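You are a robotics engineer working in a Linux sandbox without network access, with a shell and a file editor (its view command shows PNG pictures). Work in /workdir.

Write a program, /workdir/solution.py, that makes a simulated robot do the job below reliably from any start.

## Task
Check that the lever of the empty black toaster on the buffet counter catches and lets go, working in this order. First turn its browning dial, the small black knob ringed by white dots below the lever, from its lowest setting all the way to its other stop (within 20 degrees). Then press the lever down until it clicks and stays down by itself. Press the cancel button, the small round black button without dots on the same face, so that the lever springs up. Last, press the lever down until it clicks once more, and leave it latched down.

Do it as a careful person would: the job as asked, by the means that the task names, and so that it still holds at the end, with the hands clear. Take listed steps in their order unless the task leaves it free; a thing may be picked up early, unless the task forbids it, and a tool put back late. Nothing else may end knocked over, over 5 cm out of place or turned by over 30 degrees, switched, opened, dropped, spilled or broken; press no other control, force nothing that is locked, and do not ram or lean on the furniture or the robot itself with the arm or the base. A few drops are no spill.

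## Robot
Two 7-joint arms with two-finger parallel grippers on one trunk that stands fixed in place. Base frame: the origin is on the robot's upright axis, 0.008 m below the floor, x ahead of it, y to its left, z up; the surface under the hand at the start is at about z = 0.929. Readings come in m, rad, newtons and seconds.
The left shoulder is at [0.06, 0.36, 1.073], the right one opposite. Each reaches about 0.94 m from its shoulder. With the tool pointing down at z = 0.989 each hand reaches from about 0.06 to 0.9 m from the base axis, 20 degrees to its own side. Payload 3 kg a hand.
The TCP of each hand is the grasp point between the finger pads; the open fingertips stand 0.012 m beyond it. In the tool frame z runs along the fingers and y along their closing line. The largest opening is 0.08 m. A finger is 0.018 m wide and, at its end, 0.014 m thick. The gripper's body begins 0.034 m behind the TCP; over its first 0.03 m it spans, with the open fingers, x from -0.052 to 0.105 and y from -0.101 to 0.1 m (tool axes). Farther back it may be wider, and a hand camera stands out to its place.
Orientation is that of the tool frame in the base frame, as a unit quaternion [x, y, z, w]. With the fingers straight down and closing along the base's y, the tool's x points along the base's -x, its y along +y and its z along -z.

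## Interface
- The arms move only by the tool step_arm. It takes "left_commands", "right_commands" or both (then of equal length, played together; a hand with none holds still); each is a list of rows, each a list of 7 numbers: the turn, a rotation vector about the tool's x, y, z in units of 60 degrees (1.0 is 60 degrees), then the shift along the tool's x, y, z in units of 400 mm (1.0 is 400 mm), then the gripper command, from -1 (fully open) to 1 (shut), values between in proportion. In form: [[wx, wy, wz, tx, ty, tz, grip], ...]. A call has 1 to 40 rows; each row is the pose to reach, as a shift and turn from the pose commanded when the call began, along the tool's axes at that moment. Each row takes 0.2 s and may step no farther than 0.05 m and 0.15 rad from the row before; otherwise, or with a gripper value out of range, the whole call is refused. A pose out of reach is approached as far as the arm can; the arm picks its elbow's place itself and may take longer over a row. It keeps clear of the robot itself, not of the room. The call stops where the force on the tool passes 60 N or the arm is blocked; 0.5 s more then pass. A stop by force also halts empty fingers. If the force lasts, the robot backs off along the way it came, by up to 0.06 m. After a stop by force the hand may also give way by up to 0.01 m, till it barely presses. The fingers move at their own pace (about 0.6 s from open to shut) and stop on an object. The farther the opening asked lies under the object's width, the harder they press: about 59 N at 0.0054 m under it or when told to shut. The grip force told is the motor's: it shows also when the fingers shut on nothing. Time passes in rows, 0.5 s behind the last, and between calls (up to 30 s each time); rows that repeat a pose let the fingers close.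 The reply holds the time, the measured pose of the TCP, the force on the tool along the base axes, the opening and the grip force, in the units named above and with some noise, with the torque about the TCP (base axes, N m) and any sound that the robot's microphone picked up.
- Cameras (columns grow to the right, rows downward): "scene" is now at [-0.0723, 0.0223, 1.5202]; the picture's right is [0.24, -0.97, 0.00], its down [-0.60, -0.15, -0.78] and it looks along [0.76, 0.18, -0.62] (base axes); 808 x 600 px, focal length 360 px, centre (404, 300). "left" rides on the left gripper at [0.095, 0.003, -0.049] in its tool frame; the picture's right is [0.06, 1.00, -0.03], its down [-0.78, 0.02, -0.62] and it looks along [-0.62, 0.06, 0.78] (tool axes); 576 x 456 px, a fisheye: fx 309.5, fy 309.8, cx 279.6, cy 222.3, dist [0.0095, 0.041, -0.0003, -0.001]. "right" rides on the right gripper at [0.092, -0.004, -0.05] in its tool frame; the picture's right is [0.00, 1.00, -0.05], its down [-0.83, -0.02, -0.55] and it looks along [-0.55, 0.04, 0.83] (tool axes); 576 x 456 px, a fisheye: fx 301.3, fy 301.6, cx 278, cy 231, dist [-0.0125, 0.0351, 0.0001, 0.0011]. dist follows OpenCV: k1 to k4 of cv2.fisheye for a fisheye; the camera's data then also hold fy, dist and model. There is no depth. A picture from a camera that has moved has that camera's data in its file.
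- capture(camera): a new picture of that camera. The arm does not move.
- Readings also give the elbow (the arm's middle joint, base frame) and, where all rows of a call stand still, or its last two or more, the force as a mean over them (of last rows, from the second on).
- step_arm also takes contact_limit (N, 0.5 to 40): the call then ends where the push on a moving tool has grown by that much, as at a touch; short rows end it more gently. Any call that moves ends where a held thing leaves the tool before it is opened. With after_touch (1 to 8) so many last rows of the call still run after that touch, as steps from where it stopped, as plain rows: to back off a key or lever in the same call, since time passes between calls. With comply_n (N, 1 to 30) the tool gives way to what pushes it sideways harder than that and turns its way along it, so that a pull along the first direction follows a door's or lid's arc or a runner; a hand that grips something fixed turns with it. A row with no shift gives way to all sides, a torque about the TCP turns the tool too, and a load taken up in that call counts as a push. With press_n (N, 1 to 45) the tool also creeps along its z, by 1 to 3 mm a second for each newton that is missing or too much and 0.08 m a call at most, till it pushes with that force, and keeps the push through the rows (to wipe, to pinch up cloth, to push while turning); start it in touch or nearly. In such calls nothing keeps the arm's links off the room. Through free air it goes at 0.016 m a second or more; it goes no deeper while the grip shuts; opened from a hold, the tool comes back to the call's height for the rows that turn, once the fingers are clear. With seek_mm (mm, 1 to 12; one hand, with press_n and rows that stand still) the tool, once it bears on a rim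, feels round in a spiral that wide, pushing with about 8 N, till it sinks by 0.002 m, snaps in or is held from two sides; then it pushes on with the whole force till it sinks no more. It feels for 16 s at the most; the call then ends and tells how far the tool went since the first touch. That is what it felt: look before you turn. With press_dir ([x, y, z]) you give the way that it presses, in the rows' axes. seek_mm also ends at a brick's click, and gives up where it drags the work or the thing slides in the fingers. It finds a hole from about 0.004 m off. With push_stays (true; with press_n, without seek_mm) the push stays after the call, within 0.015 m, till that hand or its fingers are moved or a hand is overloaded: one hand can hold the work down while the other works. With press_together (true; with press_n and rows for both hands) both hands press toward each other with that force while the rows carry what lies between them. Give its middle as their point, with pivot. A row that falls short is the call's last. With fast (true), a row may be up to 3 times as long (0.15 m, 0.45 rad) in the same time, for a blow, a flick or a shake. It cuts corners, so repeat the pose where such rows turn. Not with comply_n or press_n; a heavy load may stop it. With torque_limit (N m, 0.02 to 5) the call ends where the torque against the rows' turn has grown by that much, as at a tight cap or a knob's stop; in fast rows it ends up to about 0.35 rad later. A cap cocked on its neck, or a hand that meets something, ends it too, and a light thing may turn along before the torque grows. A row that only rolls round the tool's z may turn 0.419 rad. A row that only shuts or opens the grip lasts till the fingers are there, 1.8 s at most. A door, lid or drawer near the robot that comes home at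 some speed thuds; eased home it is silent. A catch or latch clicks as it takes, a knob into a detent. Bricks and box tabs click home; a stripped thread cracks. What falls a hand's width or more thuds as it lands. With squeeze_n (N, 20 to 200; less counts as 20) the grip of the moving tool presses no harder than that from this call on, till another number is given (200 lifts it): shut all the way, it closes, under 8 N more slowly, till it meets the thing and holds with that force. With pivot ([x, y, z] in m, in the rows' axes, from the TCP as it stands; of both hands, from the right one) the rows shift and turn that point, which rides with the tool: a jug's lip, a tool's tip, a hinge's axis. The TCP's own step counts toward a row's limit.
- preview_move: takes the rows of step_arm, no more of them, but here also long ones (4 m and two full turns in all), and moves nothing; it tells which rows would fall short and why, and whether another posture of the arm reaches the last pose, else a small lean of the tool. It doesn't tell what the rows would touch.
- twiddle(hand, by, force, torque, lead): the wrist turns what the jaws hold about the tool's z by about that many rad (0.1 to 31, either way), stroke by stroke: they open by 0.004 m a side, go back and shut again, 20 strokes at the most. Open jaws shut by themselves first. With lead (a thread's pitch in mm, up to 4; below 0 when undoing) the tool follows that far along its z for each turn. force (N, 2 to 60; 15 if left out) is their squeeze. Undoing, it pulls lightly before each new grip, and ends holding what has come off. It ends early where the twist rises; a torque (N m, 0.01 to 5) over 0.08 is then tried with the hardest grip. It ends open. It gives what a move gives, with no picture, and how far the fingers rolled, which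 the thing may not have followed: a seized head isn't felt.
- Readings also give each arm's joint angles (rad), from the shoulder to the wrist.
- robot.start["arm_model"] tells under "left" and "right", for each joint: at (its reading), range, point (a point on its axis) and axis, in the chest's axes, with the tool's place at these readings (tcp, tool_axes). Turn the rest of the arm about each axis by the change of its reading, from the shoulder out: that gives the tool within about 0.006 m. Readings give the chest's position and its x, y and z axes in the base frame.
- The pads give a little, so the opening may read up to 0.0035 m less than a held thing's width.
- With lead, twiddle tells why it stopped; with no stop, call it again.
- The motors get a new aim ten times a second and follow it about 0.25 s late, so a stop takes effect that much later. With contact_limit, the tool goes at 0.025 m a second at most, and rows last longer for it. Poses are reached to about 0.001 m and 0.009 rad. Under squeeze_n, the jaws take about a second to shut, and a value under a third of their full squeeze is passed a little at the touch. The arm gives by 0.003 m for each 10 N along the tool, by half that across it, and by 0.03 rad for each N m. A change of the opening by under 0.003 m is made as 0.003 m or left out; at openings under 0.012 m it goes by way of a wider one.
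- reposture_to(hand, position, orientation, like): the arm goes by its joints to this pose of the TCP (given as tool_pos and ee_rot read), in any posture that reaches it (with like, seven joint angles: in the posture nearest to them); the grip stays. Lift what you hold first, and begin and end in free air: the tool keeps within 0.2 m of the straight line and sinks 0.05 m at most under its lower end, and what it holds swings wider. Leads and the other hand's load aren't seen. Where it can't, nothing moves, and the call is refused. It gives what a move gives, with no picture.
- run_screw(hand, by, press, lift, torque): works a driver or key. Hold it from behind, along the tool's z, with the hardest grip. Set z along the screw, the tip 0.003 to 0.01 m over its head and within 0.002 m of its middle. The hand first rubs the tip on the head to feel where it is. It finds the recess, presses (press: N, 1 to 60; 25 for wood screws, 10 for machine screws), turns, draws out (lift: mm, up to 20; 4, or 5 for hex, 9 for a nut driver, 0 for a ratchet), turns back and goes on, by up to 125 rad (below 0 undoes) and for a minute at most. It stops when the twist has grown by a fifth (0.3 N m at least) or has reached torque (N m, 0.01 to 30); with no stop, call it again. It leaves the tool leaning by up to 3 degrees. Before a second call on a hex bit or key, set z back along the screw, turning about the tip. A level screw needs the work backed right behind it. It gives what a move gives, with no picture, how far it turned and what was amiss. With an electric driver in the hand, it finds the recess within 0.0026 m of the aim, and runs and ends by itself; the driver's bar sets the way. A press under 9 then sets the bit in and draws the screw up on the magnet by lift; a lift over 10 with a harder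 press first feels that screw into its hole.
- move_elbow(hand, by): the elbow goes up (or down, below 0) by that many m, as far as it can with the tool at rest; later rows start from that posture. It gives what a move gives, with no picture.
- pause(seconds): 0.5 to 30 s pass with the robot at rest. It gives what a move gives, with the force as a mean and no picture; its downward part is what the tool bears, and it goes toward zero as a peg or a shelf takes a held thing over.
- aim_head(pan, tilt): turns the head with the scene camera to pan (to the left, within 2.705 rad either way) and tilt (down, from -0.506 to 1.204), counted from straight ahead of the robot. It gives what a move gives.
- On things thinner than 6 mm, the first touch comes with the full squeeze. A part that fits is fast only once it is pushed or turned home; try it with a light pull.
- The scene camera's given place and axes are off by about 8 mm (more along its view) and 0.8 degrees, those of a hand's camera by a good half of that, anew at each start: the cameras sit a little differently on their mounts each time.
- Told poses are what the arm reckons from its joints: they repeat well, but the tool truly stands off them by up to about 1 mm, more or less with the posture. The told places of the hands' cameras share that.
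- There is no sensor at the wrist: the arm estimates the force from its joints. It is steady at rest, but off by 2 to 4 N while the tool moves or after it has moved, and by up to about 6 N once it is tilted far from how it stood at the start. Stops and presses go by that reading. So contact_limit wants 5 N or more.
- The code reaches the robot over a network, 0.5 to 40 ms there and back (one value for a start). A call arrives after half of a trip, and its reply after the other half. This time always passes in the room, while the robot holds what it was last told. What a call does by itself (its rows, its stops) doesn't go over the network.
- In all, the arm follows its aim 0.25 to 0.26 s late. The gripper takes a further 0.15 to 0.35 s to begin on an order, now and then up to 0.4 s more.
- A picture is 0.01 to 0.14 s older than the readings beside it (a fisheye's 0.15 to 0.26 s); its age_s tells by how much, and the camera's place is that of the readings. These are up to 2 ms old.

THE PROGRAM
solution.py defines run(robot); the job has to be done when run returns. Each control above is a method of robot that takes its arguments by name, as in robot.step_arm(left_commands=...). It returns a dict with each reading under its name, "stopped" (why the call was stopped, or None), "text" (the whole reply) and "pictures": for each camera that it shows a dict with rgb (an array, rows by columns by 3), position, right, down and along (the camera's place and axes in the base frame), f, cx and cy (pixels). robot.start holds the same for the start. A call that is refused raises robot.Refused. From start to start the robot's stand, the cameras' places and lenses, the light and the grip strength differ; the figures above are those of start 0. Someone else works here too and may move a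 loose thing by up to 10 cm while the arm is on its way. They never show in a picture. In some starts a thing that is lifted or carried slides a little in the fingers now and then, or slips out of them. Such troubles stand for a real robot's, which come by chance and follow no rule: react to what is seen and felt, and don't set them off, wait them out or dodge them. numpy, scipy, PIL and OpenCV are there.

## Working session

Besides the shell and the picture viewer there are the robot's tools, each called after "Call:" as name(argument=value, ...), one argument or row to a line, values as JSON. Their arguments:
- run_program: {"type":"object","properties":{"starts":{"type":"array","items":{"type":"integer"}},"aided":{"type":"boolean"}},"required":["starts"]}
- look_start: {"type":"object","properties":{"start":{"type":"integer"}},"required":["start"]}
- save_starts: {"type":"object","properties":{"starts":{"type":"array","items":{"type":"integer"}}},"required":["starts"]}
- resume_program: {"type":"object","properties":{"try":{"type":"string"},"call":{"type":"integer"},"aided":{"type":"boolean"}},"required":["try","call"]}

Start 0 reads:
t: 0.0
left_tool_pos: [0.4389, 0.3906, 1.2732]
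left_ee_rot: [0.0, 1.0, 0.0, 0.0]
left_force: [0.0, 0.0, 0.0]
left_wrist_torque: [0.0, 0.0, 0.0]
left_opening: 0.08
left_grip_force: 0.1
left_joint angles: [-0.052, -0.532, -0.019, 2.075, -0.01, 1.599, -0.07]
left_elbow: [-0.029, 0.357, 1.387]
right_tool_pos: [0.53, -0.0319, 1.2893]
right_ee_rot: [0.0, 1.0, 0.0, 0.0]
right_force: [0.0, 0.0, 0.0]
right_wrist_torque: [0.0, 0.0, 0.0]
right_opening: 0.08
right_grip_force: 0.1
right_joint angles: [0.487, 0.087, 0.131, 1.396, -0.012, 1.656, 0.618]
right_elbow: [0.151, -0.2992, 1.3808]
chest position: [0.0001, 0.0001, 1.0729]
chest axes: [[1.0, 0.0, 0.0], [0.0, 1.0, 0.0], [0.0, 0.0, 1.0]]
head pan, tilt: [0.237, 0.67]
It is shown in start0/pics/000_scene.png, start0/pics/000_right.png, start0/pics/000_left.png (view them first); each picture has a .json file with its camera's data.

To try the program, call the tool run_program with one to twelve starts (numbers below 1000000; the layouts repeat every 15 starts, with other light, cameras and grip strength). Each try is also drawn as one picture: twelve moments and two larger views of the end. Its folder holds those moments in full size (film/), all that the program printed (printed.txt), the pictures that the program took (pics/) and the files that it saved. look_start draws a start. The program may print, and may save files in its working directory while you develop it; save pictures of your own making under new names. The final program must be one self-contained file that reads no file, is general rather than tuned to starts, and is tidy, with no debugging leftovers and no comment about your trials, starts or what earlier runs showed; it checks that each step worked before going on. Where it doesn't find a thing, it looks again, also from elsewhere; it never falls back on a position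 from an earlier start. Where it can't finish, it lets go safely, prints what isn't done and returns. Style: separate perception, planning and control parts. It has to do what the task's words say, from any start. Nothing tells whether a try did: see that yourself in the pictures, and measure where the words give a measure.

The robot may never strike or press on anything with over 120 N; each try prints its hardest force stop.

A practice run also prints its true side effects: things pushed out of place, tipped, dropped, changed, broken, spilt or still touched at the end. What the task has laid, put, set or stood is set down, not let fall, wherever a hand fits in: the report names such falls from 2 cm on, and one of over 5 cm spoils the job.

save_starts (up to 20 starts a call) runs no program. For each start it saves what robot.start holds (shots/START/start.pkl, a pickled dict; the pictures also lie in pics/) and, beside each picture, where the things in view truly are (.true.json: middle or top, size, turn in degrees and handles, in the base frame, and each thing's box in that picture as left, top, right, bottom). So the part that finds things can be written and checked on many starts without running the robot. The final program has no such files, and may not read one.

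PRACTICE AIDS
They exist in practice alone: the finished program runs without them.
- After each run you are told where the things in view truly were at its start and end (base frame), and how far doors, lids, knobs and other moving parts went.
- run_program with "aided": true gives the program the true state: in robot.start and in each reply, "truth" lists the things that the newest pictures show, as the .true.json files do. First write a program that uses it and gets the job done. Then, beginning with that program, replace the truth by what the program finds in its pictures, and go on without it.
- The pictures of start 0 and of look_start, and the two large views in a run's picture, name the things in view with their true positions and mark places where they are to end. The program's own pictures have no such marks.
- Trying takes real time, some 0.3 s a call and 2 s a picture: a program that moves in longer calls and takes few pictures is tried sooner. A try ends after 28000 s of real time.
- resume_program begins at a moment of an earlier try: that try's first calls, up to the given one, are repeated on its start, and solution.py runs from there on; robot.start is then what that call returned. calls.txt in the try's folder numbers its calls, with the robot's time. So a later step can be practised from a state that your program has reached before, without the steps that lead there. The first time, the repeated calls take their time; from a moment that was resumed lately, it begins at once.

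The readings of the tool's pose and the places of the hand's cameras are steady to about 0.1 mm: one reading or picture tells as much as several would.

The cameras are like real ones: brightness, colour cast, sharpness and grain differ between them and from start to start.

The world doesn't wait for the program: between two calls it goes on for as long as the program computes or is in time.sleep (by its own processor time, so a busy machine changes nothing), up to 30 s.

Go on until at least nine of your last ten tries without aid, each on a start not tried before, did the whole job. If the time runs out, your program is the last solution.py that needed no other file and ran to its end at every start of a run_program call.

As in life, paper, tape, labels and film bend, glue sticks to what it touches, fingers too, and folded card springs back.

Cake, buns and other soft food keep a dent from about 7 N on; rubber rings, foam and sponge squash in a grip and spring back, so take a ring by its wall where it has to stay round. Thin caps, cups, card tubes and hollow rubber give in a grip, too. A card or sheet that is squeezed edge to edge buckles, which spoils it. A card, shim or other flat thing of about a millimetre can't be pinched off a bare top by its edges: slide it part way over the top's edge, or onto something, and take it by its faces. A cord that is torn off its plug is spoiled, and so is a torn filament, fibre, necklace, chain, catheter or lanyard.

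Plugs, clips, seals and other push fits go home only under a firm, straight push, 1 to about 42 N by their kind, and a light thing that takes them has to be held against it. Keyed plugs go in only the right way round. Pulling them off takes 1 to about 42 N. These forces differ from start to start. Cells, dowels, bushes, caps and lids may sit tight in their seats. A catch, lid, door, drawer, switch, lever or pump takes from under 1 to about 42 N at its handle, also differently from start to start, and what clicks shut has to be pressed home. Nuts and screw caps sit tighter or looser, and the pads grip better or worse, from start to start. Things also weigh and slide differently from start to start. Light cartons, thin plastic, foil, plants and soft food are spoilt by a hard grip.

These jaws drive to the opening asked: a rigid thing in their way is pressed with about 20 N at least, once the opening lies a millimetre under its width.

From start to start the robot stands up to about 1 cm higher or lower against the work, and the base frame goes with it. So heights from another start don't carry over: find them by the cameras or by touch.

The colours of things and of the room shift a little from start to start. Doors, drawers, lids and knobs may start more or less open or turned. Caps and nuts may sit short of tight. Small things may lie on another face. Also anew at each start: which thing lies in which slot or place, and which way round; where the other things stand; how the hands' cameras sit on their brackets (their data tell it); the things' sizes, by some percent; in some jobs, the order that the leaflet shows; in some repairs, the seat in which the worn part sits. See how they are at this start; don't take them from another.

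```bash
cd /workdir; ls -laR . | head -50; cat start0/pics/*.json; python3 -c "import sys,cv2,numpy,scipy;print(sys.version,cv2.__version__,numpy.__version__,scipy.__version__)"; nproc; pip list 2>/dev/null
```

```text
.:
total 16
drwxr-xr-x  4 agent agent 4096 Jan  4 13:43 .
drwxr-xr-x 22 root  root  4096 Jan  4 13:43 ..
drwxr-xr-x  2 agent agent 4096 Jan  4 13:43 pics
drwxr-xr-x  3 agent agent 4096 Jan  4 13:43 start0

./pics:
total 8
drwxr-xr-x 2 agent agent 4096 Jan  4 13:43 .
drwxr-xr-x 4 agent agent 4096 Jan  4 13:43 ..

./start0:
total 12
drwxr-xr-x 3 agent agent 4096 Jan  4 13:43 .
drwxr-xr-x 4 agent agent 4096 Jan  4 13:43 ..
drwxr-xr-x 2 agent agent 4096 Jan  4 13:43 pics

./start0/pics:
total 1580
drwxr-xr-x 2 agent agent   4096 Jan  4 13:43 .
drwxr-xr-x 3 agent agent   4096 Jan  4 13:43 ..
-rw-r--r-- 1 agent agent    270 Jan  1  1970 000_left.json
-rw-r--r-- 1 agent agent 377017 Jan  1  1970 000_left.png
-rw-r--r-- 1 agent agent    274 Jan  1  1970 000_right.json
-rw-r--r-- 1 agent agent 387203 Jan  1  1970 000_right.png
-rw-r--r-- 1 agent agent    199 Jan  1  1970 000_scene.json
-rw-r--r-- 1 agent agent 825980 Jan  1  1970 000_scene.png
{"position": [0.344, 0.3943, 1.3225], "right": [-0.0564, 0.9979, 0.03], "down": [0.7836, 0.0256, 0.6207], "along": [0.6187, 0.0586, -0.7835], "f": 309.5, "cx": 279.6, "cy": 222.3, "fy": 309.8, "dist": [0.0095, 0.041, -0.0003, -0.001], "model": "fisheye", "age_s": 0.202}{"position": [0.4381, -0.0339, 1.3401], "right": [-0.0021, 0.999, 0.0449], "down": [0.8345, -0.023, 0.5504], "along": [0.5509, 0.0387, -0.8337], "f": 301.3, "cx": 278.0, "cy": 231.0, "fy": 301.6, "dist": [-0.0125, 0.0351, 0.0001, 0.0011], "model": "fisheye", "age_s": 0.234}{"position": [-0.0723, 0.0223, 1.5202], "right": [0.2357, -0.9718, 0.0], "down": [-0.6031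, -0.1462, -0.7841], "along": [0.7621, 0.1848, -0.6206], "f": 359.6, "cx": 404.0, "cy": 300.0, "age_s": 0.106}3.13.15 (main, Aug  5 2026, 12:25:43) [GCC 15.3.0] 4.12.0 2.3.5 1.16.1
2
```

View /workdir/start0/pics/000_scene.png

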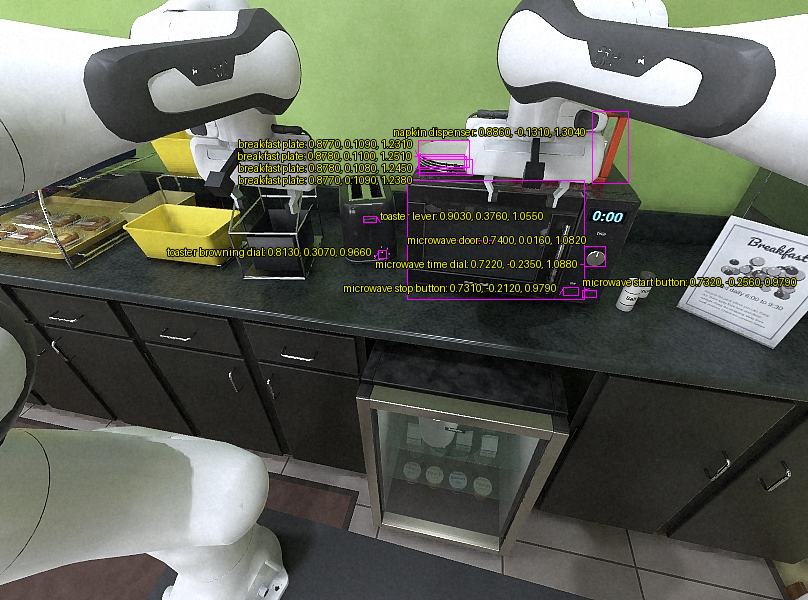

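View /workdir/start0/pics/000_right.png

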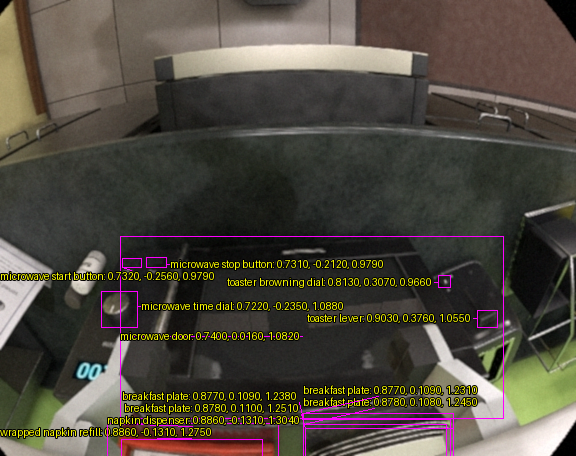

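View /workdir/start0/pics/000_left.png

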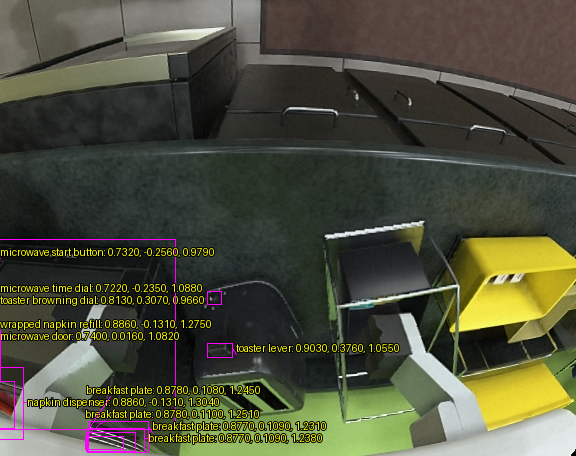

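Call:
save_starts(
  starts=[0,1,2,3,4,5,6,7,8,9,10,11,12,13,14,15,16,17,18,19],
)

```text
shots/0: start.pkl, pics/000_scene.true.json, pics/000_right.true.json, pics/000_left.true.json
shots/1: start.pkl, pics/000_scene.true.json, pics/000_right.true.json, pics/000_left.true.json
shots/2: start.pkl, pics/000_scene.true.json, pics/000_right.true.json, pics/000_left.true.json
shots/3: start.pkl, pics/000_scene.true.json, pics/000_right.true.json, pics/000_left.true.json
shots/4: start.pkl, pics/000_scene.true.json, pics/000_right.true.json, pics/000_left.true.json
shots/5: start.pkl, pics/000_scene.true.json, pics/000_right.true.json, pics/000_left.true.json
shots/6: start.pkl, pics/000_scene.true.json, pics/000_right.true.json, pics/000_left.true.json
shots/7: start.pkl, pics/000_scene.true.json, pics/000_right.true.json, pics/000_left.true.json
shots/8: start.pkl, pics/000_scene.true.json, pics/000_right.true.json, pics/000_left.true.json
shots/9: start.pkl, pics/000_scene.true.json, pics/000_right.true.json, pics/000_left.true.json
shots/10: start.pkl, pics/000_scene.true.json, pics/000_right.true.json, pics/000_left.true.json
shots/11: start.pkl, pics/000_scene.true.json, pics/000_right.true.json, pics/000_left.true.json
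shots/12: start.pkl, pics/000_scene.true.json, pics/000_right.true.json, pics/000_left.true.json
shots/13: start.pkl, pics/000_scene.true.json, pics/000_right.true.json, pics/000_left.true.json
shots/14: start.pkl, pics/000_scene.true.json, pics/000_right.true.json, pics/000_left.true.json
shots/15: start.pkl, pics/000_scene.true.json, pics/000_right.true.json, pics/000_left.true.json
shots/16: start.pkl, pics/000_scene.true.json, pics/000_right.true.json, pics/000_left.true.json
shots/17: start.pkl, pics/000_scene.true.json, pics/000_right.true.json, pics/000_left.true.json
shots/18: start.pkl, pics/000_scene.true.json, pics/000_right.true.json, pics/000_left.true.json
shots/19: start.pkl, pics/000_scene.true.json, pics/000_right.true.json, pics/000_left.true.json
```

```bash
cd /workdir; ls -R shots/0; cat shots/0/pics/000_scene.true.json; echo; python3 -c "
import pickle
d=pickle.load(open('shots/0/start.pkl','rb'))
for k,v in d.items():
    if k=='pictures':
        for c,p in v.items(): print(c,{a:(b if a!='rgb' else b.shape) for a,b in p.items()})
    else: print(repr(k),v)
"
```

```text
shots/0:
pics
start.pkl

shots/0/pics:
000_left.json
000_left.png
000_left.true.json
000_right.json
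000_right.png
000_right.true.json
000_scene.json
000_scene.png
000_scene.true.json
{"time_s": 0.0, "things": [{"name": "toaster browning dial", "centre": [0.813, 0.307, 0.966], "handles": [[0.812, 0.307, 0.966]], "moves": "turns", "axis": [0.93, 0.38, 0.0], "pivot": [0.818, 0.31, 0.966], "now": 0.0, "shut_open": [0.0, 250.0], "box": [378, 250, 386, 258]}, {"name": "toaster lever", "centre": [0.903, 0.376, 1.055], "handles": [[0.792, 0.332, 1.091]], "moves": "slides", "axis": [0.0, 0.0, -1.0], "now": -0.0, "shut_open": [0.0, 0.076], "box": [363, 216, 376, 222]}, {"name": "microwave door", "centre": [0.74, 0.016, 1.082], "handles": [[0.693, -0.151, 1.082]], "moves": "turns", "axis": [0.0, 0.0, -1.0], "pivot": [0.719, 0.207, 1.076], "now": 0.0, "shut_open": [0.0, 100.0], "box": [407, 180, 584, 299]}, {"name": "microwave time dial", "centre": [0.722, -0.235, 1.088], "handles": [[0.72, -0.235, 1.088]], "moves": "turns", "axis": [1.0, 0.03, 0.0], "pivot": [0.734, -0.234, 1.088], "now": 0.0, "shut_open": [0.0, 330.0], "box": [584, 246, 605, 266]}, {"name": "wrapped napkin refill", "centre": [0.886, -0.131, 1.275], "size": [0.157, 0.126, 0.074], "yaw": -88.0, "tilt": 0, "foot_top_z": [1.238, 1.312]}, {"name": "napkin dispenser", "centre": [0.886, -0.131, 1.304], "size": [0.196, 0.147, 0.16], "yaw": -88.0, "tilt": 0, "foot_top_z": [1.223, 1.384], "box": [592, 111, 628, 183]}, {"name": "breakfast plate", "centre": [0.878, 0.11, 1.251], "size": [0.21, 0.21, 0.016], "yaw": -118.0, "tilt": 0, "foot_top_z": [1.243, 1.26], "box": [418, 140, 469, 167]}, {"name": "breakfast plate", "centre": [0.878, 0.108, 1.245], "size": [0.21, 0.21, 0.016], "yaw": -124.0, "tilt": 0, "foot_top_z": [1.236, 1.253], "box": [419, 154, 464, 169]}, {"name": "breakfast plate", "centre": [0.877, 0.109, 1.238],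 "size": [0.21, 0.21, 0.016], "yaw": -122.0, "tilt": 0, "foot_top_z": [1.23, 1.246], "box": [419, 156, 466, 172]}, {"name": "breakfast plate", "centre": [0.877, 0.109, 1.231], "size": [0.21, 0.21, 0.016], "yaw": -119.0, "tilt": 0, "foot_top_z": [1.223, 1.239], "box": [419, 159, 472, 175]}, {"name": "microwave stop button", "centre": [0.731, -0.212, 0.979], "handles": [[0.729, -0.212, 0.979]], "moves": "slides", "axis": [1.0, 0.03, 0.0], "now": -0.0, "shut_open": [0.0, 0.002], "box": [563, 287, 578, 295]}, {"name": "microwave start button", "centre": [0.732, -0.256, 0.979], "handles": [[0.73, -0.256, 0.979]], "moves": "slides", "axis": [1.0, 0.03, 0.0], "now": -0.0, "shut_open": [0.0, 0.002], "box": [582, 290, 596, 297]}]}
'stopped' None
'text' t: 0.0
left_tool_pos: [0.4389, 0.3906, 1.2732]
left_ee_rot: [0.0, 1.0, 0.0, 0.0]
left_force: [0.0, 0.0, 0.0]
left_wrist_torque: [0.0, 0.0, 0.0]
left_opening: 0.08
left_grip_force: 0.1
left_joint angles: [-0.052, -0.532, -0.019, 2.075, -0.01, 1.599, -0.07]
left_elbow: [-0.029, 0.357, 1.387]
right_tool_pos: [0.53, -0.0319, 1.2893]
right_ee_rot: [0.0, 1.0, 0.0, 0.0]
right_force: [0.0, 0.0, 0.0]
right_wrist_torque: [0.0, 0.0, 0.0]
right_opening: 0.08
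right_grip_force: 0.1
right_joint angles: [0.487, 0.087, 0.131, 1.396, -0.012, 1.656, 0.618]
right_elbow: [0.151, -0.2992, 1.3808]
chest position: [0.0001, 0.0001, 1.0729]
chest axes: [[1.0, 0.0, 0.0], [0.0, 1.0, 0.0], [0.0, 0.0, 1.0]]
head pan, tilt: [0.237, 0.67]
't' 0.0
'left_tool_pos' [0.4389, 0.3906, 1.2732]
'left_ee_rot' [0.0, 1.0, 0.0, 0.0]
'left_force' [0.0, 0.0, 0.0]
'left_wrist_torque' [0.0, 0.0, 0.0]
'left_opening' 0.08
'left_grip_force' 0.1
'left_joint angles' [-0.052, -0.532, -0.019, 2.075, -0.01, 1.599, -0.07]
'left_elbow' [-0.029, 0.357, 1.387]
'right_tool_pos' [0.53, -0.0319, 1.2893]
'right_ee_rot' [0.0, 1.0, 0.0, 0.0]
'right_force' [0.0, 0.0, 0.0]
'right_wrist_torque' [0.0, 0.0, 0.0]
'right_opening' 0.08
'right_grip_force' 0.1
'right_joint angles' [0.487, 0.087, 0.131, 1.396, -0.012, 1.656, 0.618]
'right_elbow' [0.151, -0.2992, 1.3808]
'chest position' [0.0001, 0.0001, 1.0729]
'chest axes' [[1.0, 0.0, 0.0], [0.0, 1.0, 0.0], [0.0, 0.0, 1.0]]
'head pan, tilt' [0.237, 0.67]
scene {'position': array([-0.0723,  0.0223,  1.5202]), 'right': array([ 0.2357, -0.9718,  0.    ]), 'down': array([-0.6031, -0.1462, -0.7841]), 'along': array([ 0.7621,  0.1848, -0.6206]), 'f': 359.6, 'cx': 404.0, 'cy': 300.0, 'age_s': 0.106, 'rgb': (600, 808, 3)}
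right {'position': array([ 0.4381, -0.0339,  1.3401]), 'right': array([-0.0021,  0.999 ,  0.0449]), 'down': array([ 0.8345, -0.023 ,  0.5504]), 'along': array([ 0.5509,  0.0387, -0.8337]), 'f': 301.3, 'cx': 278.0, 'cy': 231.0, 'fy': 301.6, 'dist': array([-0.0125,  0.0351,  0.0001,  0.0011]), 'model': 'fisheye', 'age_s': 0.234, 'rgb': (456, 576, 3)}
left {'position': array([0.344 , 0.3943, 1.3225]), 'right': array([-0.0564,  0.9979,  0.03  ]), 'down': array([0.7836, 0.0256, 0.6207]), 'along': array([ 0.6187,  0.0586, -0.7835]), 'f': 309.5, 'cx': 279.6, 'cy': 222.3, 'fy': 309.8, 'dist': array([ 0.0095,  0.041 , -0.0003, -0.001 ]), 'model': 'fisheye', 'age_s': 0.202, 'rgb': (456, 576, 3)}
'arm_model' {'left': {'at': [-0.05288, -0.53267, -0.01972, 2.07589, -0.0103, 1.59802, -0.07034], 'range': [[-2.86234, 2.86234], [-1.72788, 1.72788], [-2.86234, 2.86234], [0.10472, 3.03687], [-2.86234, 2.86234], [-0.57596, 3.12414], [-3.64774, 2.07694]], 'point': [[0.06, 0.36, 0.0], [0.06, 0.36, 0.0], [-0.1003, 0.3515, 0.2722], [-0.0294, 0.3569, 0.3141], [0.3512, 0.3844, 0.4071], [0.3512, 0.3844, 0.4071], [0.439, 0.3906, 0.3002]], 'axis': [[0.0, 0.0, -1.0], [-0.0528, 0.9986, 0.0], [0.5071, 0.0268, -0.8614], [-0.0697, 0.9975, -0.01], [-0.9972, -0.07, -0.0275], [-0.07, 0.9975, 0.0004], [-0.0002, -0.0004, 1.0]], 'slides': [False, False, False, False, False, False, False], 'tcp': [0.439, 0.3907, 0.2002], 'tool_axes': [[-1.0, 0.0002, -0.0002], [0.0002, 1.0, 0.0004], [0.0002, 0.0004, -1.0]]}, 'right': {'at': [0.48747, 0.08796, 0.13125, 1.39661, -0.01169, 1.65684, 0.6175], 'range': [[-2.86234, 2.86234], [-1.72788, 1.72788], [-2.86234, 2.86234], [0.10472, 3.03687], [-2.86234, 2.86234], [-0.57596, 3.12414], [-3.64774, 2.07694]], 'point': [[0.06, -0.36, 0.0], [0.06, -0.36, 0.0], [0.0845, -0.347, 0.3148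], [0.1514, -0.2993, 0.3076], [0.4581, -0.0828, 0.4231], [0.4581, -0.0828, 0.4231], [0.53, -0.0318, 0.3162]], 'axis': [[0.0, 0.0, 1.0], [-0.4684, 0.8835, 0.0], [0.0775, 0.0411, 0.9961], [-0.5796, 0.8149, 0.0115], [0.8124, 0.5766, 0.0869], [-0.5788, 0.8155, -0.0002], [0.0008, 0.0003, -1.0]], 'slides': [False, False, False, False, False, False, False], 'tcp': [0.53, -0.0318, 0.2162], 'tool_axes': [[-1.0, 0.0002, -0.0008], [0.0002, 1.0, 0.0003], [0.0008, 0.0003, -1.0]]}}
```

```bash
cd /workdir; cat > t.py <<'E'
import json,pickle,numpy as np
from PIL import Image
for s in range(20):
    d=pickle.load(open(f'shots/{s}/start.pkl','rb'))
    T={}
    for c in ['scene','left','right']:
        for t in json.load(open(f'shots/{s}/pics/000_{c}.true.json'))['things']:
            T.setdefault(t['name'],t)
    print(s,d['left_tool_pos'],d['right_tool_pos'],d['head pan, tilt'],d['chest position'])
    for n,t in T.items():
        if 'toaster' in n: print('   ',n,t.get('centre'),t.get('handles'),t.get('axis'),t.get('pivot'),t.get('now'),t.get('shut_open'),t.get('size'),t.get('yaw'))
    print('    ',[n for n in T if 'toaster' not in n])
ims=[Image.open(f'shots/{s}/pics/000_scene.png') for s in range(16)]
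for k in range(4):
    W=Image.new('RGB',(1616,1200))
    for i in range(4): W.paste(ims[4*k+i],(808*(i%2),600*(i//2)))
    W.save(f'pics/sc{k}.png')
E
python3 t.py
```

```text
0 [0.4389, 0.3906, 1.2732] [0.53, -0.0319, 1.2893] [0.237, 0.67] [0.0001, 0.0001, 1.0729]
    toaster browning dial [0.813, 0.307, 0.966] [[0.812, 0.307, 0.966]] [0.93, 0.38, 0.0] [0.818, 0.31, 0.966] 0.0 [0.0, 250.0] None None
    toaster lever [0.903, 0.376, 1.055] [[0.792, 0.332, 1.091]] [0.0, 0.0, -1.0] None -0.0 [0.0, 0.076] None None
     ['microwave door', 'microwave time dial', 'wrapped napkin refill', 'napkin dispenser', 'breakfast plate', 'microwave stop button', 'microwave start button']
1 [0.5238, 0.2489, 1.3547] [0.5601, -0.1665, 1.2716] [0.134, 0.744] [-0.0002, 0.0, 1.073]
    toaster browning dial [0.64, 0.017, 0.951] [[0.639, 0.017, 0.951]] [0.98, 0.18, 0.0] [0.646, 0.019, 0.951] 0.0 [0.0, 250.0] None None
    toaster lever [0.742, 0.067, 1.039] [[0.625, 0.045, 1.076]] [0.0, 0.0, -1.0] None -0.0 [0.0, 0.076] None None
    toaster cancel button [0.632, 0.077, 0.951] [[0.631, 0.077, 0.951]] [0.98, 0.18, 0.0] None -0.0 [0.0, 0.002] None None
    toaster [0.772, 0.073, 1.008] None None None None None [0.17, 0.27, 0.19] -79.0
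     ['microwave door', 'breakfast plate', 'wrapped napkin refill', 'napkin dispenser', 'dispenser napkin', 'wrapped napkin bundle', 'microwave turntable', 'tea caddy']
2 [0.4643, 0.2652, 1.3405] [0.4531, -0.1734, 1.3608] [-0.162, 0.391] [0.0001, 0.0, 1.073]
    toaster browning dial [0.669, 0.03, 0.963] [[0.668, 0.03, 0.963]] [0.92, 0.38, 0.0] [0.674, 0.033, 0.963] 0.0 [0.0, 250.0] None None
    toaster lever [0.758, 0.1, 1.052] [[0.649, 0.054, 1.088]] [0.0, 0.0, -1.0] None -0.0 [0.0, 0.076] None None
     ['breakfast plate', 'microwave door', 'dispenser napkin', 'wrapped napkin bundle', 'napkin dispenser', 'wrapped napkin refill', 'tea caddy', 'tea sachet']
3 [0.4724, 0.2148, 1.3125] [0.5524, -0.2169, 1.3471] [-0.065, 0.503] [0.0001, 0.0, 1.0731]
    toaster browning dial [0.618, 0.018, 0.964] [[0.617, 0.017, 0.964]] [0.95, 0.31, 0.0] [0.624, 0.02, 0.964] 0.0 [0.0, 250.0] None None
    toaster lever [0.713, 0.08, 1.052] [[0.6, 0.043, 1.089]] [0.0, 0.0, -1.0] None -0.0 [0.0, 0.076] None None
    toaster cancel button [0.603, 0.076, 0.964] [[0.601, 0.075, 0.964]] [0.95, 0.31, 0.0] None -0.0 [0.0, 0.002] None None
     ['microwave door', 'breakfast plate', 'wrapped napkin bundle', 'napkin dispenser', 'dispenser napkin', 'wrapped napkin refill', 'tea caddy', 'wire tea rack', 'tea sachet']
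4 [0.4909, 0.3013, 1.3134] [0.4684, -0.1268, 1.3633] [0.267, 0.761] [-0.0001, 0.0001, 1.0731]
    toaster browning dial [0.679, 0.021, 0.965] [[0.678, 0.021, 0.965]] [0.99, 0.14, 0.0] [0.685, 0.022, 0.965] 0.0 [0.0, 250.0] None None
    toaster lever [0.783, 0.066, 1.054] [[0.665, 0.049, 1.09]] [0.0, 0.0, -1.0] None -0.0 [0.0, 0.076] None None
     ['breakfast plate', 'microwave door', 'tea caddy', 'wire tea rack', 'tea sachet', 'jam portion', 'jam bin']
5 [0.456, 0.301, 1.3191] [0.4043, -0.0706, 1.3802] [0.501, 0.414] [-0.0, 0.0, 1.073]
    toaster browning dial [0.728, 0.171, 0.966] [[0.727, 0.17, 0.966]] [0.77, 0.64, 0.0] [0.733, 0.175, 0.966] 0.0 [0.0, 250.0] None None
    toaster lever [0.793, 0.264, 1.054] [[0.702, 0.188, 1.091]] [0.0, 0.0, -1.0] None -0.0 [0.0, 0.076] None None
     ['microwave door', 'dispenser napkin', 'napkin dispenser', 'wrapped napkin refill', 'microwave time dial', 'tea sachet']
6 [0.4346, 0.2156, 1.3265] [0.4573, -0.1623, 1.3521] [-0.077, 0.799] [-0.0001, -0.0001, 1.0729]
    toaster browning dial [0.662, 0.025, 0.951] [[0.661, 0.025, 0.951]] [0.98, 0.21, 0.0] [0.668, 0.026, 0.951] 0.0 [0.0, 250.0] None None
    toaster lever [0.763, 0.077, 1.039] [[0.646, 0.052, 1.076]] [0.0, 0.0, -1.0] None -0.0 [0.0, 0.076] None None
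     ['microwave door', 'breakfast plate', 'wrapped napkin bundle', 'tea caddy', 'dispenser napkin', 'napkin dispenser', 'wire tea rack', 'tea sachet', 'wrapped napkin refill']
7 [0.5288, 0.2127, 1.3136] [0.4866, -0.2357, 1.3287] [0.265, 0.749] [-0.0001, -0.0002, 1.0732]
    toaster browning dial [0.644, -0.022, 0.955] [[0.643, -0.022, 0.955]] [1.0, 0.03, 0.0] [0.65, -0.021, 0.955] 0.0 [0.0, 250.0] None None
    toaster lever [0.753, 0.012, 1.043] [[0.634, 0.008, 1.08]] [0.0, 0.0, -1.0] None -0.0 [0.0, 0.076] None None
     ['breakfast plate', 'microwave door', 'dispenser napkin', 'napkin dispenser', 'wrapped napkin refill', 'tea caddy', 'wire tea rack', 'tea sachet']
8 [0.5864, 0.2467, 1.3066] [0.4481, -0.1859, 1.3628] [-0.143, 0.525] [-0.0001, 0.0001, 1.073]
    toaster browning dial [0.654, -0.066, 0.963] [[0.653, -0.066, 0.963]] [0.96, 0.27, 0.0] [0.66, -0.064, 0.963] 0.0 [0.0, 250.0] None None
    toaster lever [0.751, -0.007, 1.051] [[0.637, -0.039, 1.088]] [0.0, 0.0, -1.0] None -0.0 [0.0, 0.076] None None
    toaster cancel button [0.641, -0.007, 0.963] [[0.64, -0.007, 0.963]] [0.96, 0.27, 0.0] None -0.0 [0.0, 0.002] None None
     ['tea caddy', 'wire tea rack', 'microwave door', 'tea sachet', 'breakfast plate', 'butter bin', 'jam portion']
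9 [0.4998, 0.3409, 1.3615] [0.5654, -0.1827, 1.3174] [-0.009, 0.574] [-0.0, -0.0001, 1.073]
    toaster browning dial [0.632, 0.075, 0.967] [[0.631, 0.075, 0.967]] [0.94, -0.35, 0.0] [0.637, 0.073, 0.967] 0.0 [0.0, 250.0] None None
    toaster lever [0.745, 0.065, 1.055] [[0.633, 0.106, 1.092]] [0.0, 0.0, -1.0] None -0.0 [0.0, 0.076] None None
     ['breakfast plate', 'microwave door', 'napkin dispenser', 'dispenser napkin', 'wrapped napkin refill', 'wrapped napkin bundle', 'butter bin', 'microwave turntable', 'jam portion', 'wire bin rack']
10 [0.4853, 0.1896, 1.3598] [0.5203, -0.2724, 1.3066] [-0.028, 0.518] [-0.0002, 0.0001, 1.0729]
    toaster browning dial [0.676, -0.016, 0.967] [[0.676, -0.016, 0.967]] [0.84, 0.55, 0.0] [0.681, -0.013, 0.967] 0.0 [0.0, 250.0] None None
    toaster lever [0.752, 0.069, 1.055] [[0.652, 0.004, 1.092]] [0.0, 0.0, -1.0] None -0.0 [0.0, 0.076] None None
    toaster cancel button [0.647, 0.036, 0.967] [[0.645, 0.035, 0.967]] [0.84, 0.55, 0.0] None -0.0 [0.0, 0.002] None None
     ['microwave door', 'breakfast plate', 'wrapped napkin refill', 'dispenser napkin', 'napkin dispenser', 'microwave time dial', 'microwave stop button', 'microwave turntable', 'tea caddy']
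11 [0.467, 0.1333, 1.3643] [0.5973, -0.3059, 1.2791] [-0.133, 0.667] [-0.0, 0.0, 1.073]
    toaster browning dial [0.657, -0.063, 0.963] [[0.656, -0.063, 0.963]] [0.97, 0.24, 0.0] [0.663, -0.061, 0.963] 0.0 [0.0, 250.0] None None
    toaster lever [0.756, -0.008, 1.051] [[0.64, -0.036, 1.088]] [0.0, 0.0, -1.0] None -0.0 [0.0, 0.076] None None
     ['breakfast plate', 'microwave door', 'wrapped napkin refill', 'napkin dispenser', 'dispenser napkin', 'wrapped napkin bundle', 'microwave turntable', 'microwave time dial', 'microwave stop button', 'microwave start button']
12 [0.5146, 0.1254, 1.2732] [0.56, -0.3332, 1.2915] [-0.195, 0.778] [-0.0, 0.0001, 1.0729]
    toaster browning dial [0.651, -0.085, 0.949] [[0.65, -0.085, 0.949]] [0.92, 0.38, 0.0] [0.656, -0.083, 0.949] 0.0 [0.0, 250.0] None None
    toaster lever [0.74, -0.015, 1.037] [[0.63, -0.061, 1.074]] [0.0, 0.0, -1.0] None -0.0 [0.0, 0.076] None None
    toaster cancel button [0.631, -0.028, 0.949] [[0.629, -0.029, 0.949]] [0.92, 0.38, 0.0] None -0.0 [0.0, 0.002] None None
     ['microwave door', 'napkin dispenser', 'dispenser napkin', 'wrapped napkin refill', 'wrapped napkin bundle', 'breakfast plate', 'microwave time dial', 'tea sachet', 'microwave turntable']
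13 [0.5369, 0.3886, 1.2604] [0.4739, -0.1036, 1.3636] [-0.089, 0.55] [-0.0, 0.0001, 1.0729]
    toaster browning dial [0.66, 0.141, 0.954] [[0.659, 0.142, 0.954]] [0.67, -0.74, 0.0] [0.664, 0.137, 0.954] 0.0 [0.0, 250.0] None None
    toaster lever [0.755, 0.08, 1.042] [[0.675, 0.168, 1.079]] [0.0, 0.0, -1.0] None -0.0 [0.0, 0.076] None None
     ['butter bin', 'jam portion', 'breakfast plate', 'jam bin', 'wire bin rack', 'tea caddy', 'tea sachet', 'wire tea rack']
14 [0.5207, 0.3692, 1.365] [0.4729, -0.1074, 1.2783] [0.035, 0.45] [-0.0001, -0.0003, 1.073]
    toaster browning dial [0.636, 0.119, 0.959] [[0.635, 0.119, 0.959]] [0.77, -0.64, 0.0] [0.64, 0.115, 0.959] 0.0 [0.0, 250.0] None None
    toaster lever [0.739, 0.071, 1.048] [[0.648, 0.148, 1.084]] [0.0, 0.0, -1.0] None -0.0 [0.0, 0.076] None None
    toaster [0.762, 0.051, 1.016] None None None None None [0.17, 0.27, 0.19] -130.0
     ['microwave door', 'butter bin', 'breakfast plate', 'wire bin rack', 'tea caddy', 'wire tea rack', 'jam bin', 'jam portion', 'tea sachet']
15 [0.3721, 0.3764, 1.3474] [0.3354, 0.0191, 1.373] [0.009, 0.314] [0.0001, 0.0, 1.0729]
    toaster browning dial [0.813, 0.307, 0.966] [[0.812, 0.307, 0.966]] [0.93, 0.38, 0.0] [0.818, 0.31, 0.966] 0.0 [0.0, 250.0] None None
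    toaster lever [0.903, 0.376, 1.055] [[0.792, 0.332, 1.091]] [0.0, 0.0, -1.0] None -0.0 [0.0, 0.076] None None
     []
16 [0.4467, 0.1875, 1.3611] [0.463, -0.1448, 1.3608] [-0.209, 0.483] [0.0002, -0.0, 1.0731]
    toaster browning dial [0.64, 0.017, 0.951] [[0.639, 0.017, 0.951]] [0.98, 0.18, 0.0] [0.646, 0.019, 0.951] 0.0 [0.0, 250.0] None None
    toaster lever [0.742, 0.067, 1.039] [[0.625, 0.045, 1.076]] [0.0, 0.0, -1.0] None -0.0 [0.0, 0.076] None None
     ['microwave door', 'breakfast plate', 'wrapped napkin bundle', 'dispenser napkin', 'napkin dispenser', 'wrapped napkin refill']
17 [0.5614, 0.3463, 1.2765] [0.4529, -0.174, 1.3619] [0.129, 0.475] [-0.0001, 0.0, 1.073]
    toaster browning dial [0.669, 0.03, 0.963] [[0.668, 0.03, 0.963]] [0.92, 0.38, 0.0] [0.674, 0.033, 0.963] 0.0 [0.0, 250.0] None None
    toaster lever [0.758, 0.1, 1.052] [[0.649, 0.054, 1.088]] [0.0, 0.0, -1.0] None -0.0 [0.0, 0.076] None None
    toaster cancel button [0.649, 0.087, 0.963] [[0.648, 0.086, 0.963]] [0.92, 0.38, 0.0] None -0.0 [0.0, 0.002] None None
     ['breakfast plate', 'tea caddy', 'wire tea rack', 'microwave door', 'tea sachet', 'butter bin', 'jam portion']
18 [0.4997, 0.2568, 1.332] [0.4588, -0.1565, 1.3131] [0.152, 0.398] [0.0001, -0.0, 1.0731]
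    toaster browning dial [0.618, 0.018, 0.964] [[0.617, 0.018, 0.964]] [0.95, 0.31, 0.0] [0.624, 0.02, 0.964] 0.0 [0.0, 250.0] None None
    toaster lever [0.713, 0.081, 1.052] [[0.6, 0.043, 1.089]] [0.0, 0.0, -1.0] None -0.0 [0.0, 0.076] None None
    toaster cancel button [0.603, 0.076, 0.964] [[0.601, 0.076, 0.964]] [0.95, 0.31, 0.0] None -0.0 [0.0, 0.002] None None
     ['microwave door', 'breakfast plate', 'tea caddy', 'wire tea rack', 'napkin dispenser', 'dispenser napkin', 'wrapped napkin refill', 'wrapped napkin bundle', 'tea sachet']
19 [0.425, 0.234, 1.3573] [0.4719, -0.1126, 1.3456] [0.284, 0.424] [-0.0001, -0.0, 1.073]
    toaster browning dial [0.679, 0.021, 0.965] [[0.678, 0.021, 0.965]] [0.99, 0.14, 0.0] [0.685, 0.022, 0.965] 0.0 [0.0, 250.0] None None
    toaster lever [0.783, 0.066, 1.054] [[0.665, 0.049, 1.09]] [0.0, 0.0, -1.0] None -0.0 [0.0, 0.076] None None
     ['breakfast plate', 'microwave door']
```

View /workdir/pics/sc0.png

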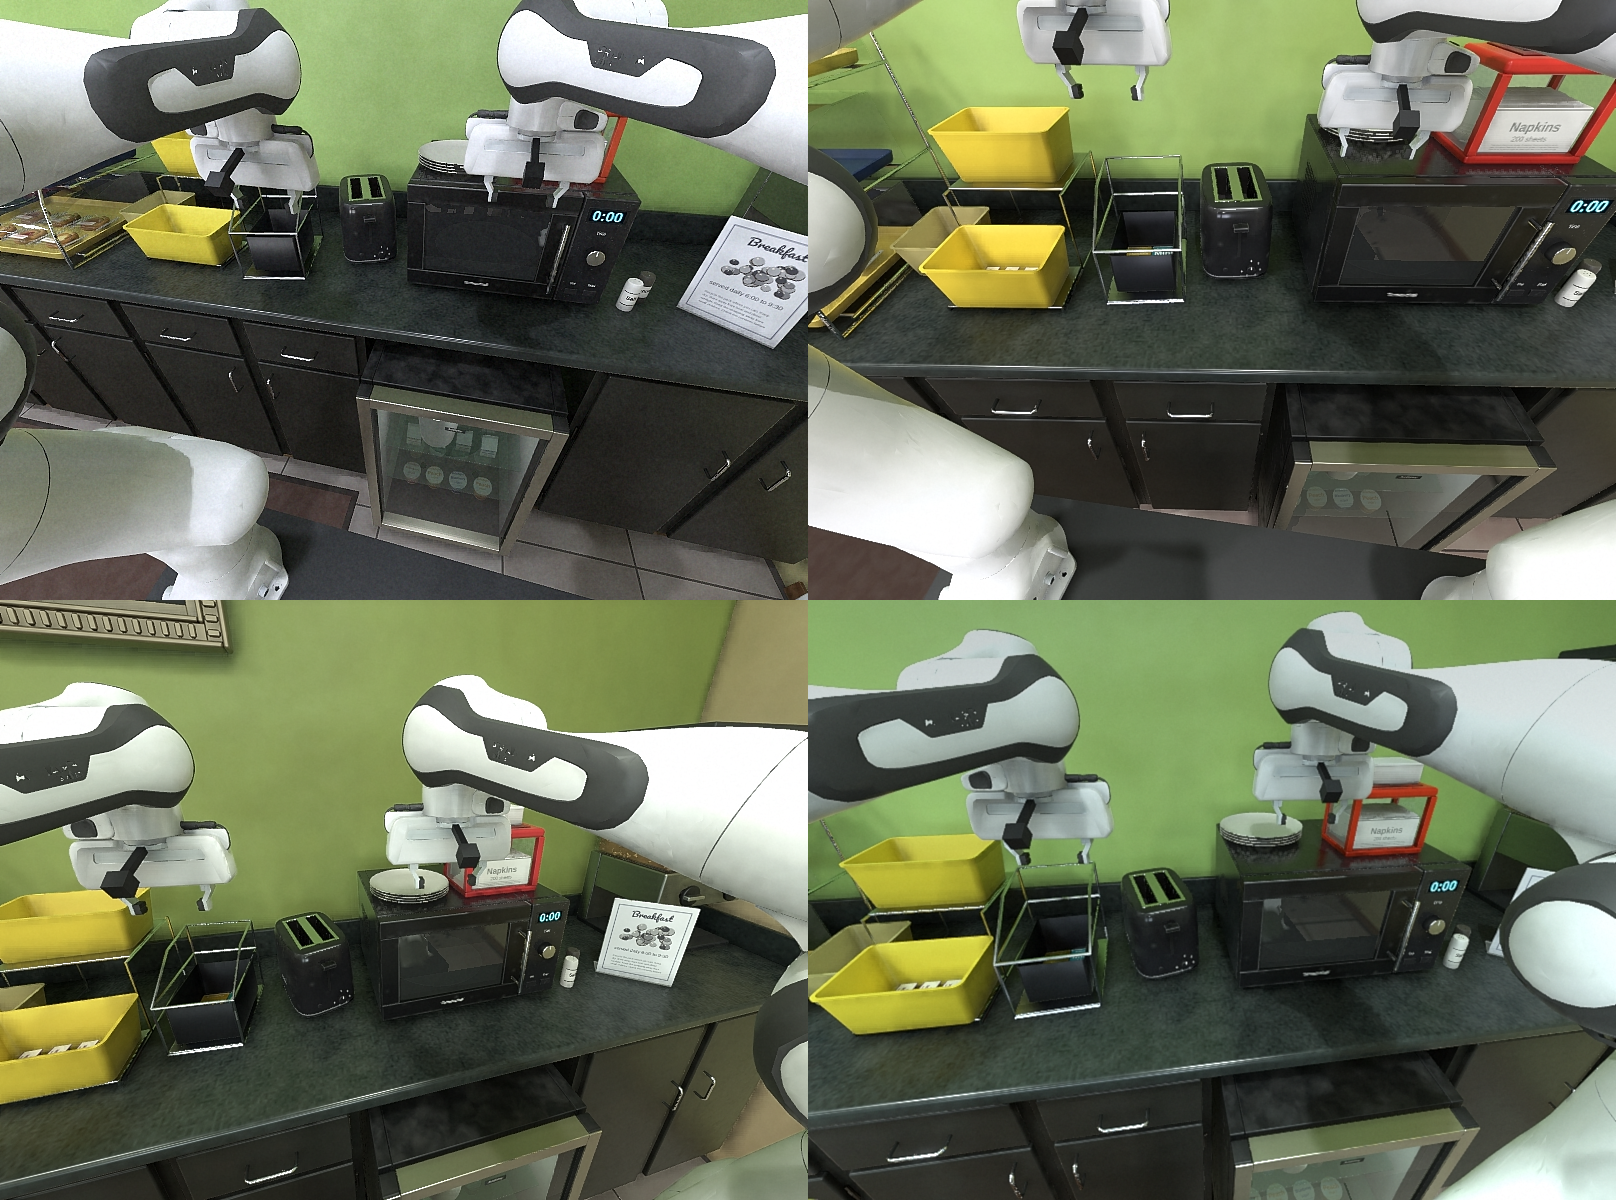

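```bash
cd /workdir; cat > t2.py <<'E'
import json,pickle,numpy as np
from PIL import Image
W=Image.new('RGB',(1616,900))
for i,s in enumerate(range(4,16)):
    W.paste(Image.open(f'shots/{s}/pics/000_scene.png').resize((404,300),Image.LANCZOS),(404*(i%4),300*(i//4)))
W.save('pics/scs.png')
W=Image.new('RGB',(1600,1280))
for s in range(20):
    d=pickle.load(open(f'shots/{s}/start.pkl','rb'))
    T={}
    for c in ['scene','left','right']:
        for t in json.load(open(f'shots/{s}/pics/000_{c}.true.json'))['things']:
            T.setdefault(t['name'],t)
    p=d['pictures']['scene']; X=np.array(T['toaster lever']['handles'][0])-p['position']; X[2]-=0.02
    u=p['cx']+p['f']*X@p['right']/(X@p['along']);v=p['cy']+p['f']*X@p['down']/(X@p['along'])
    im=Image.fromarray(p['rgb']).crop((int(u-80),int(v-80),int(u+80),int(v+80))).resize((320,320),Image.BICUBIC)
    W.paste(im,(320*(s%5),320*(s//5)))
W.save('pics/crops.png')
E
python3 t2.py
```

```text
(no output)
```

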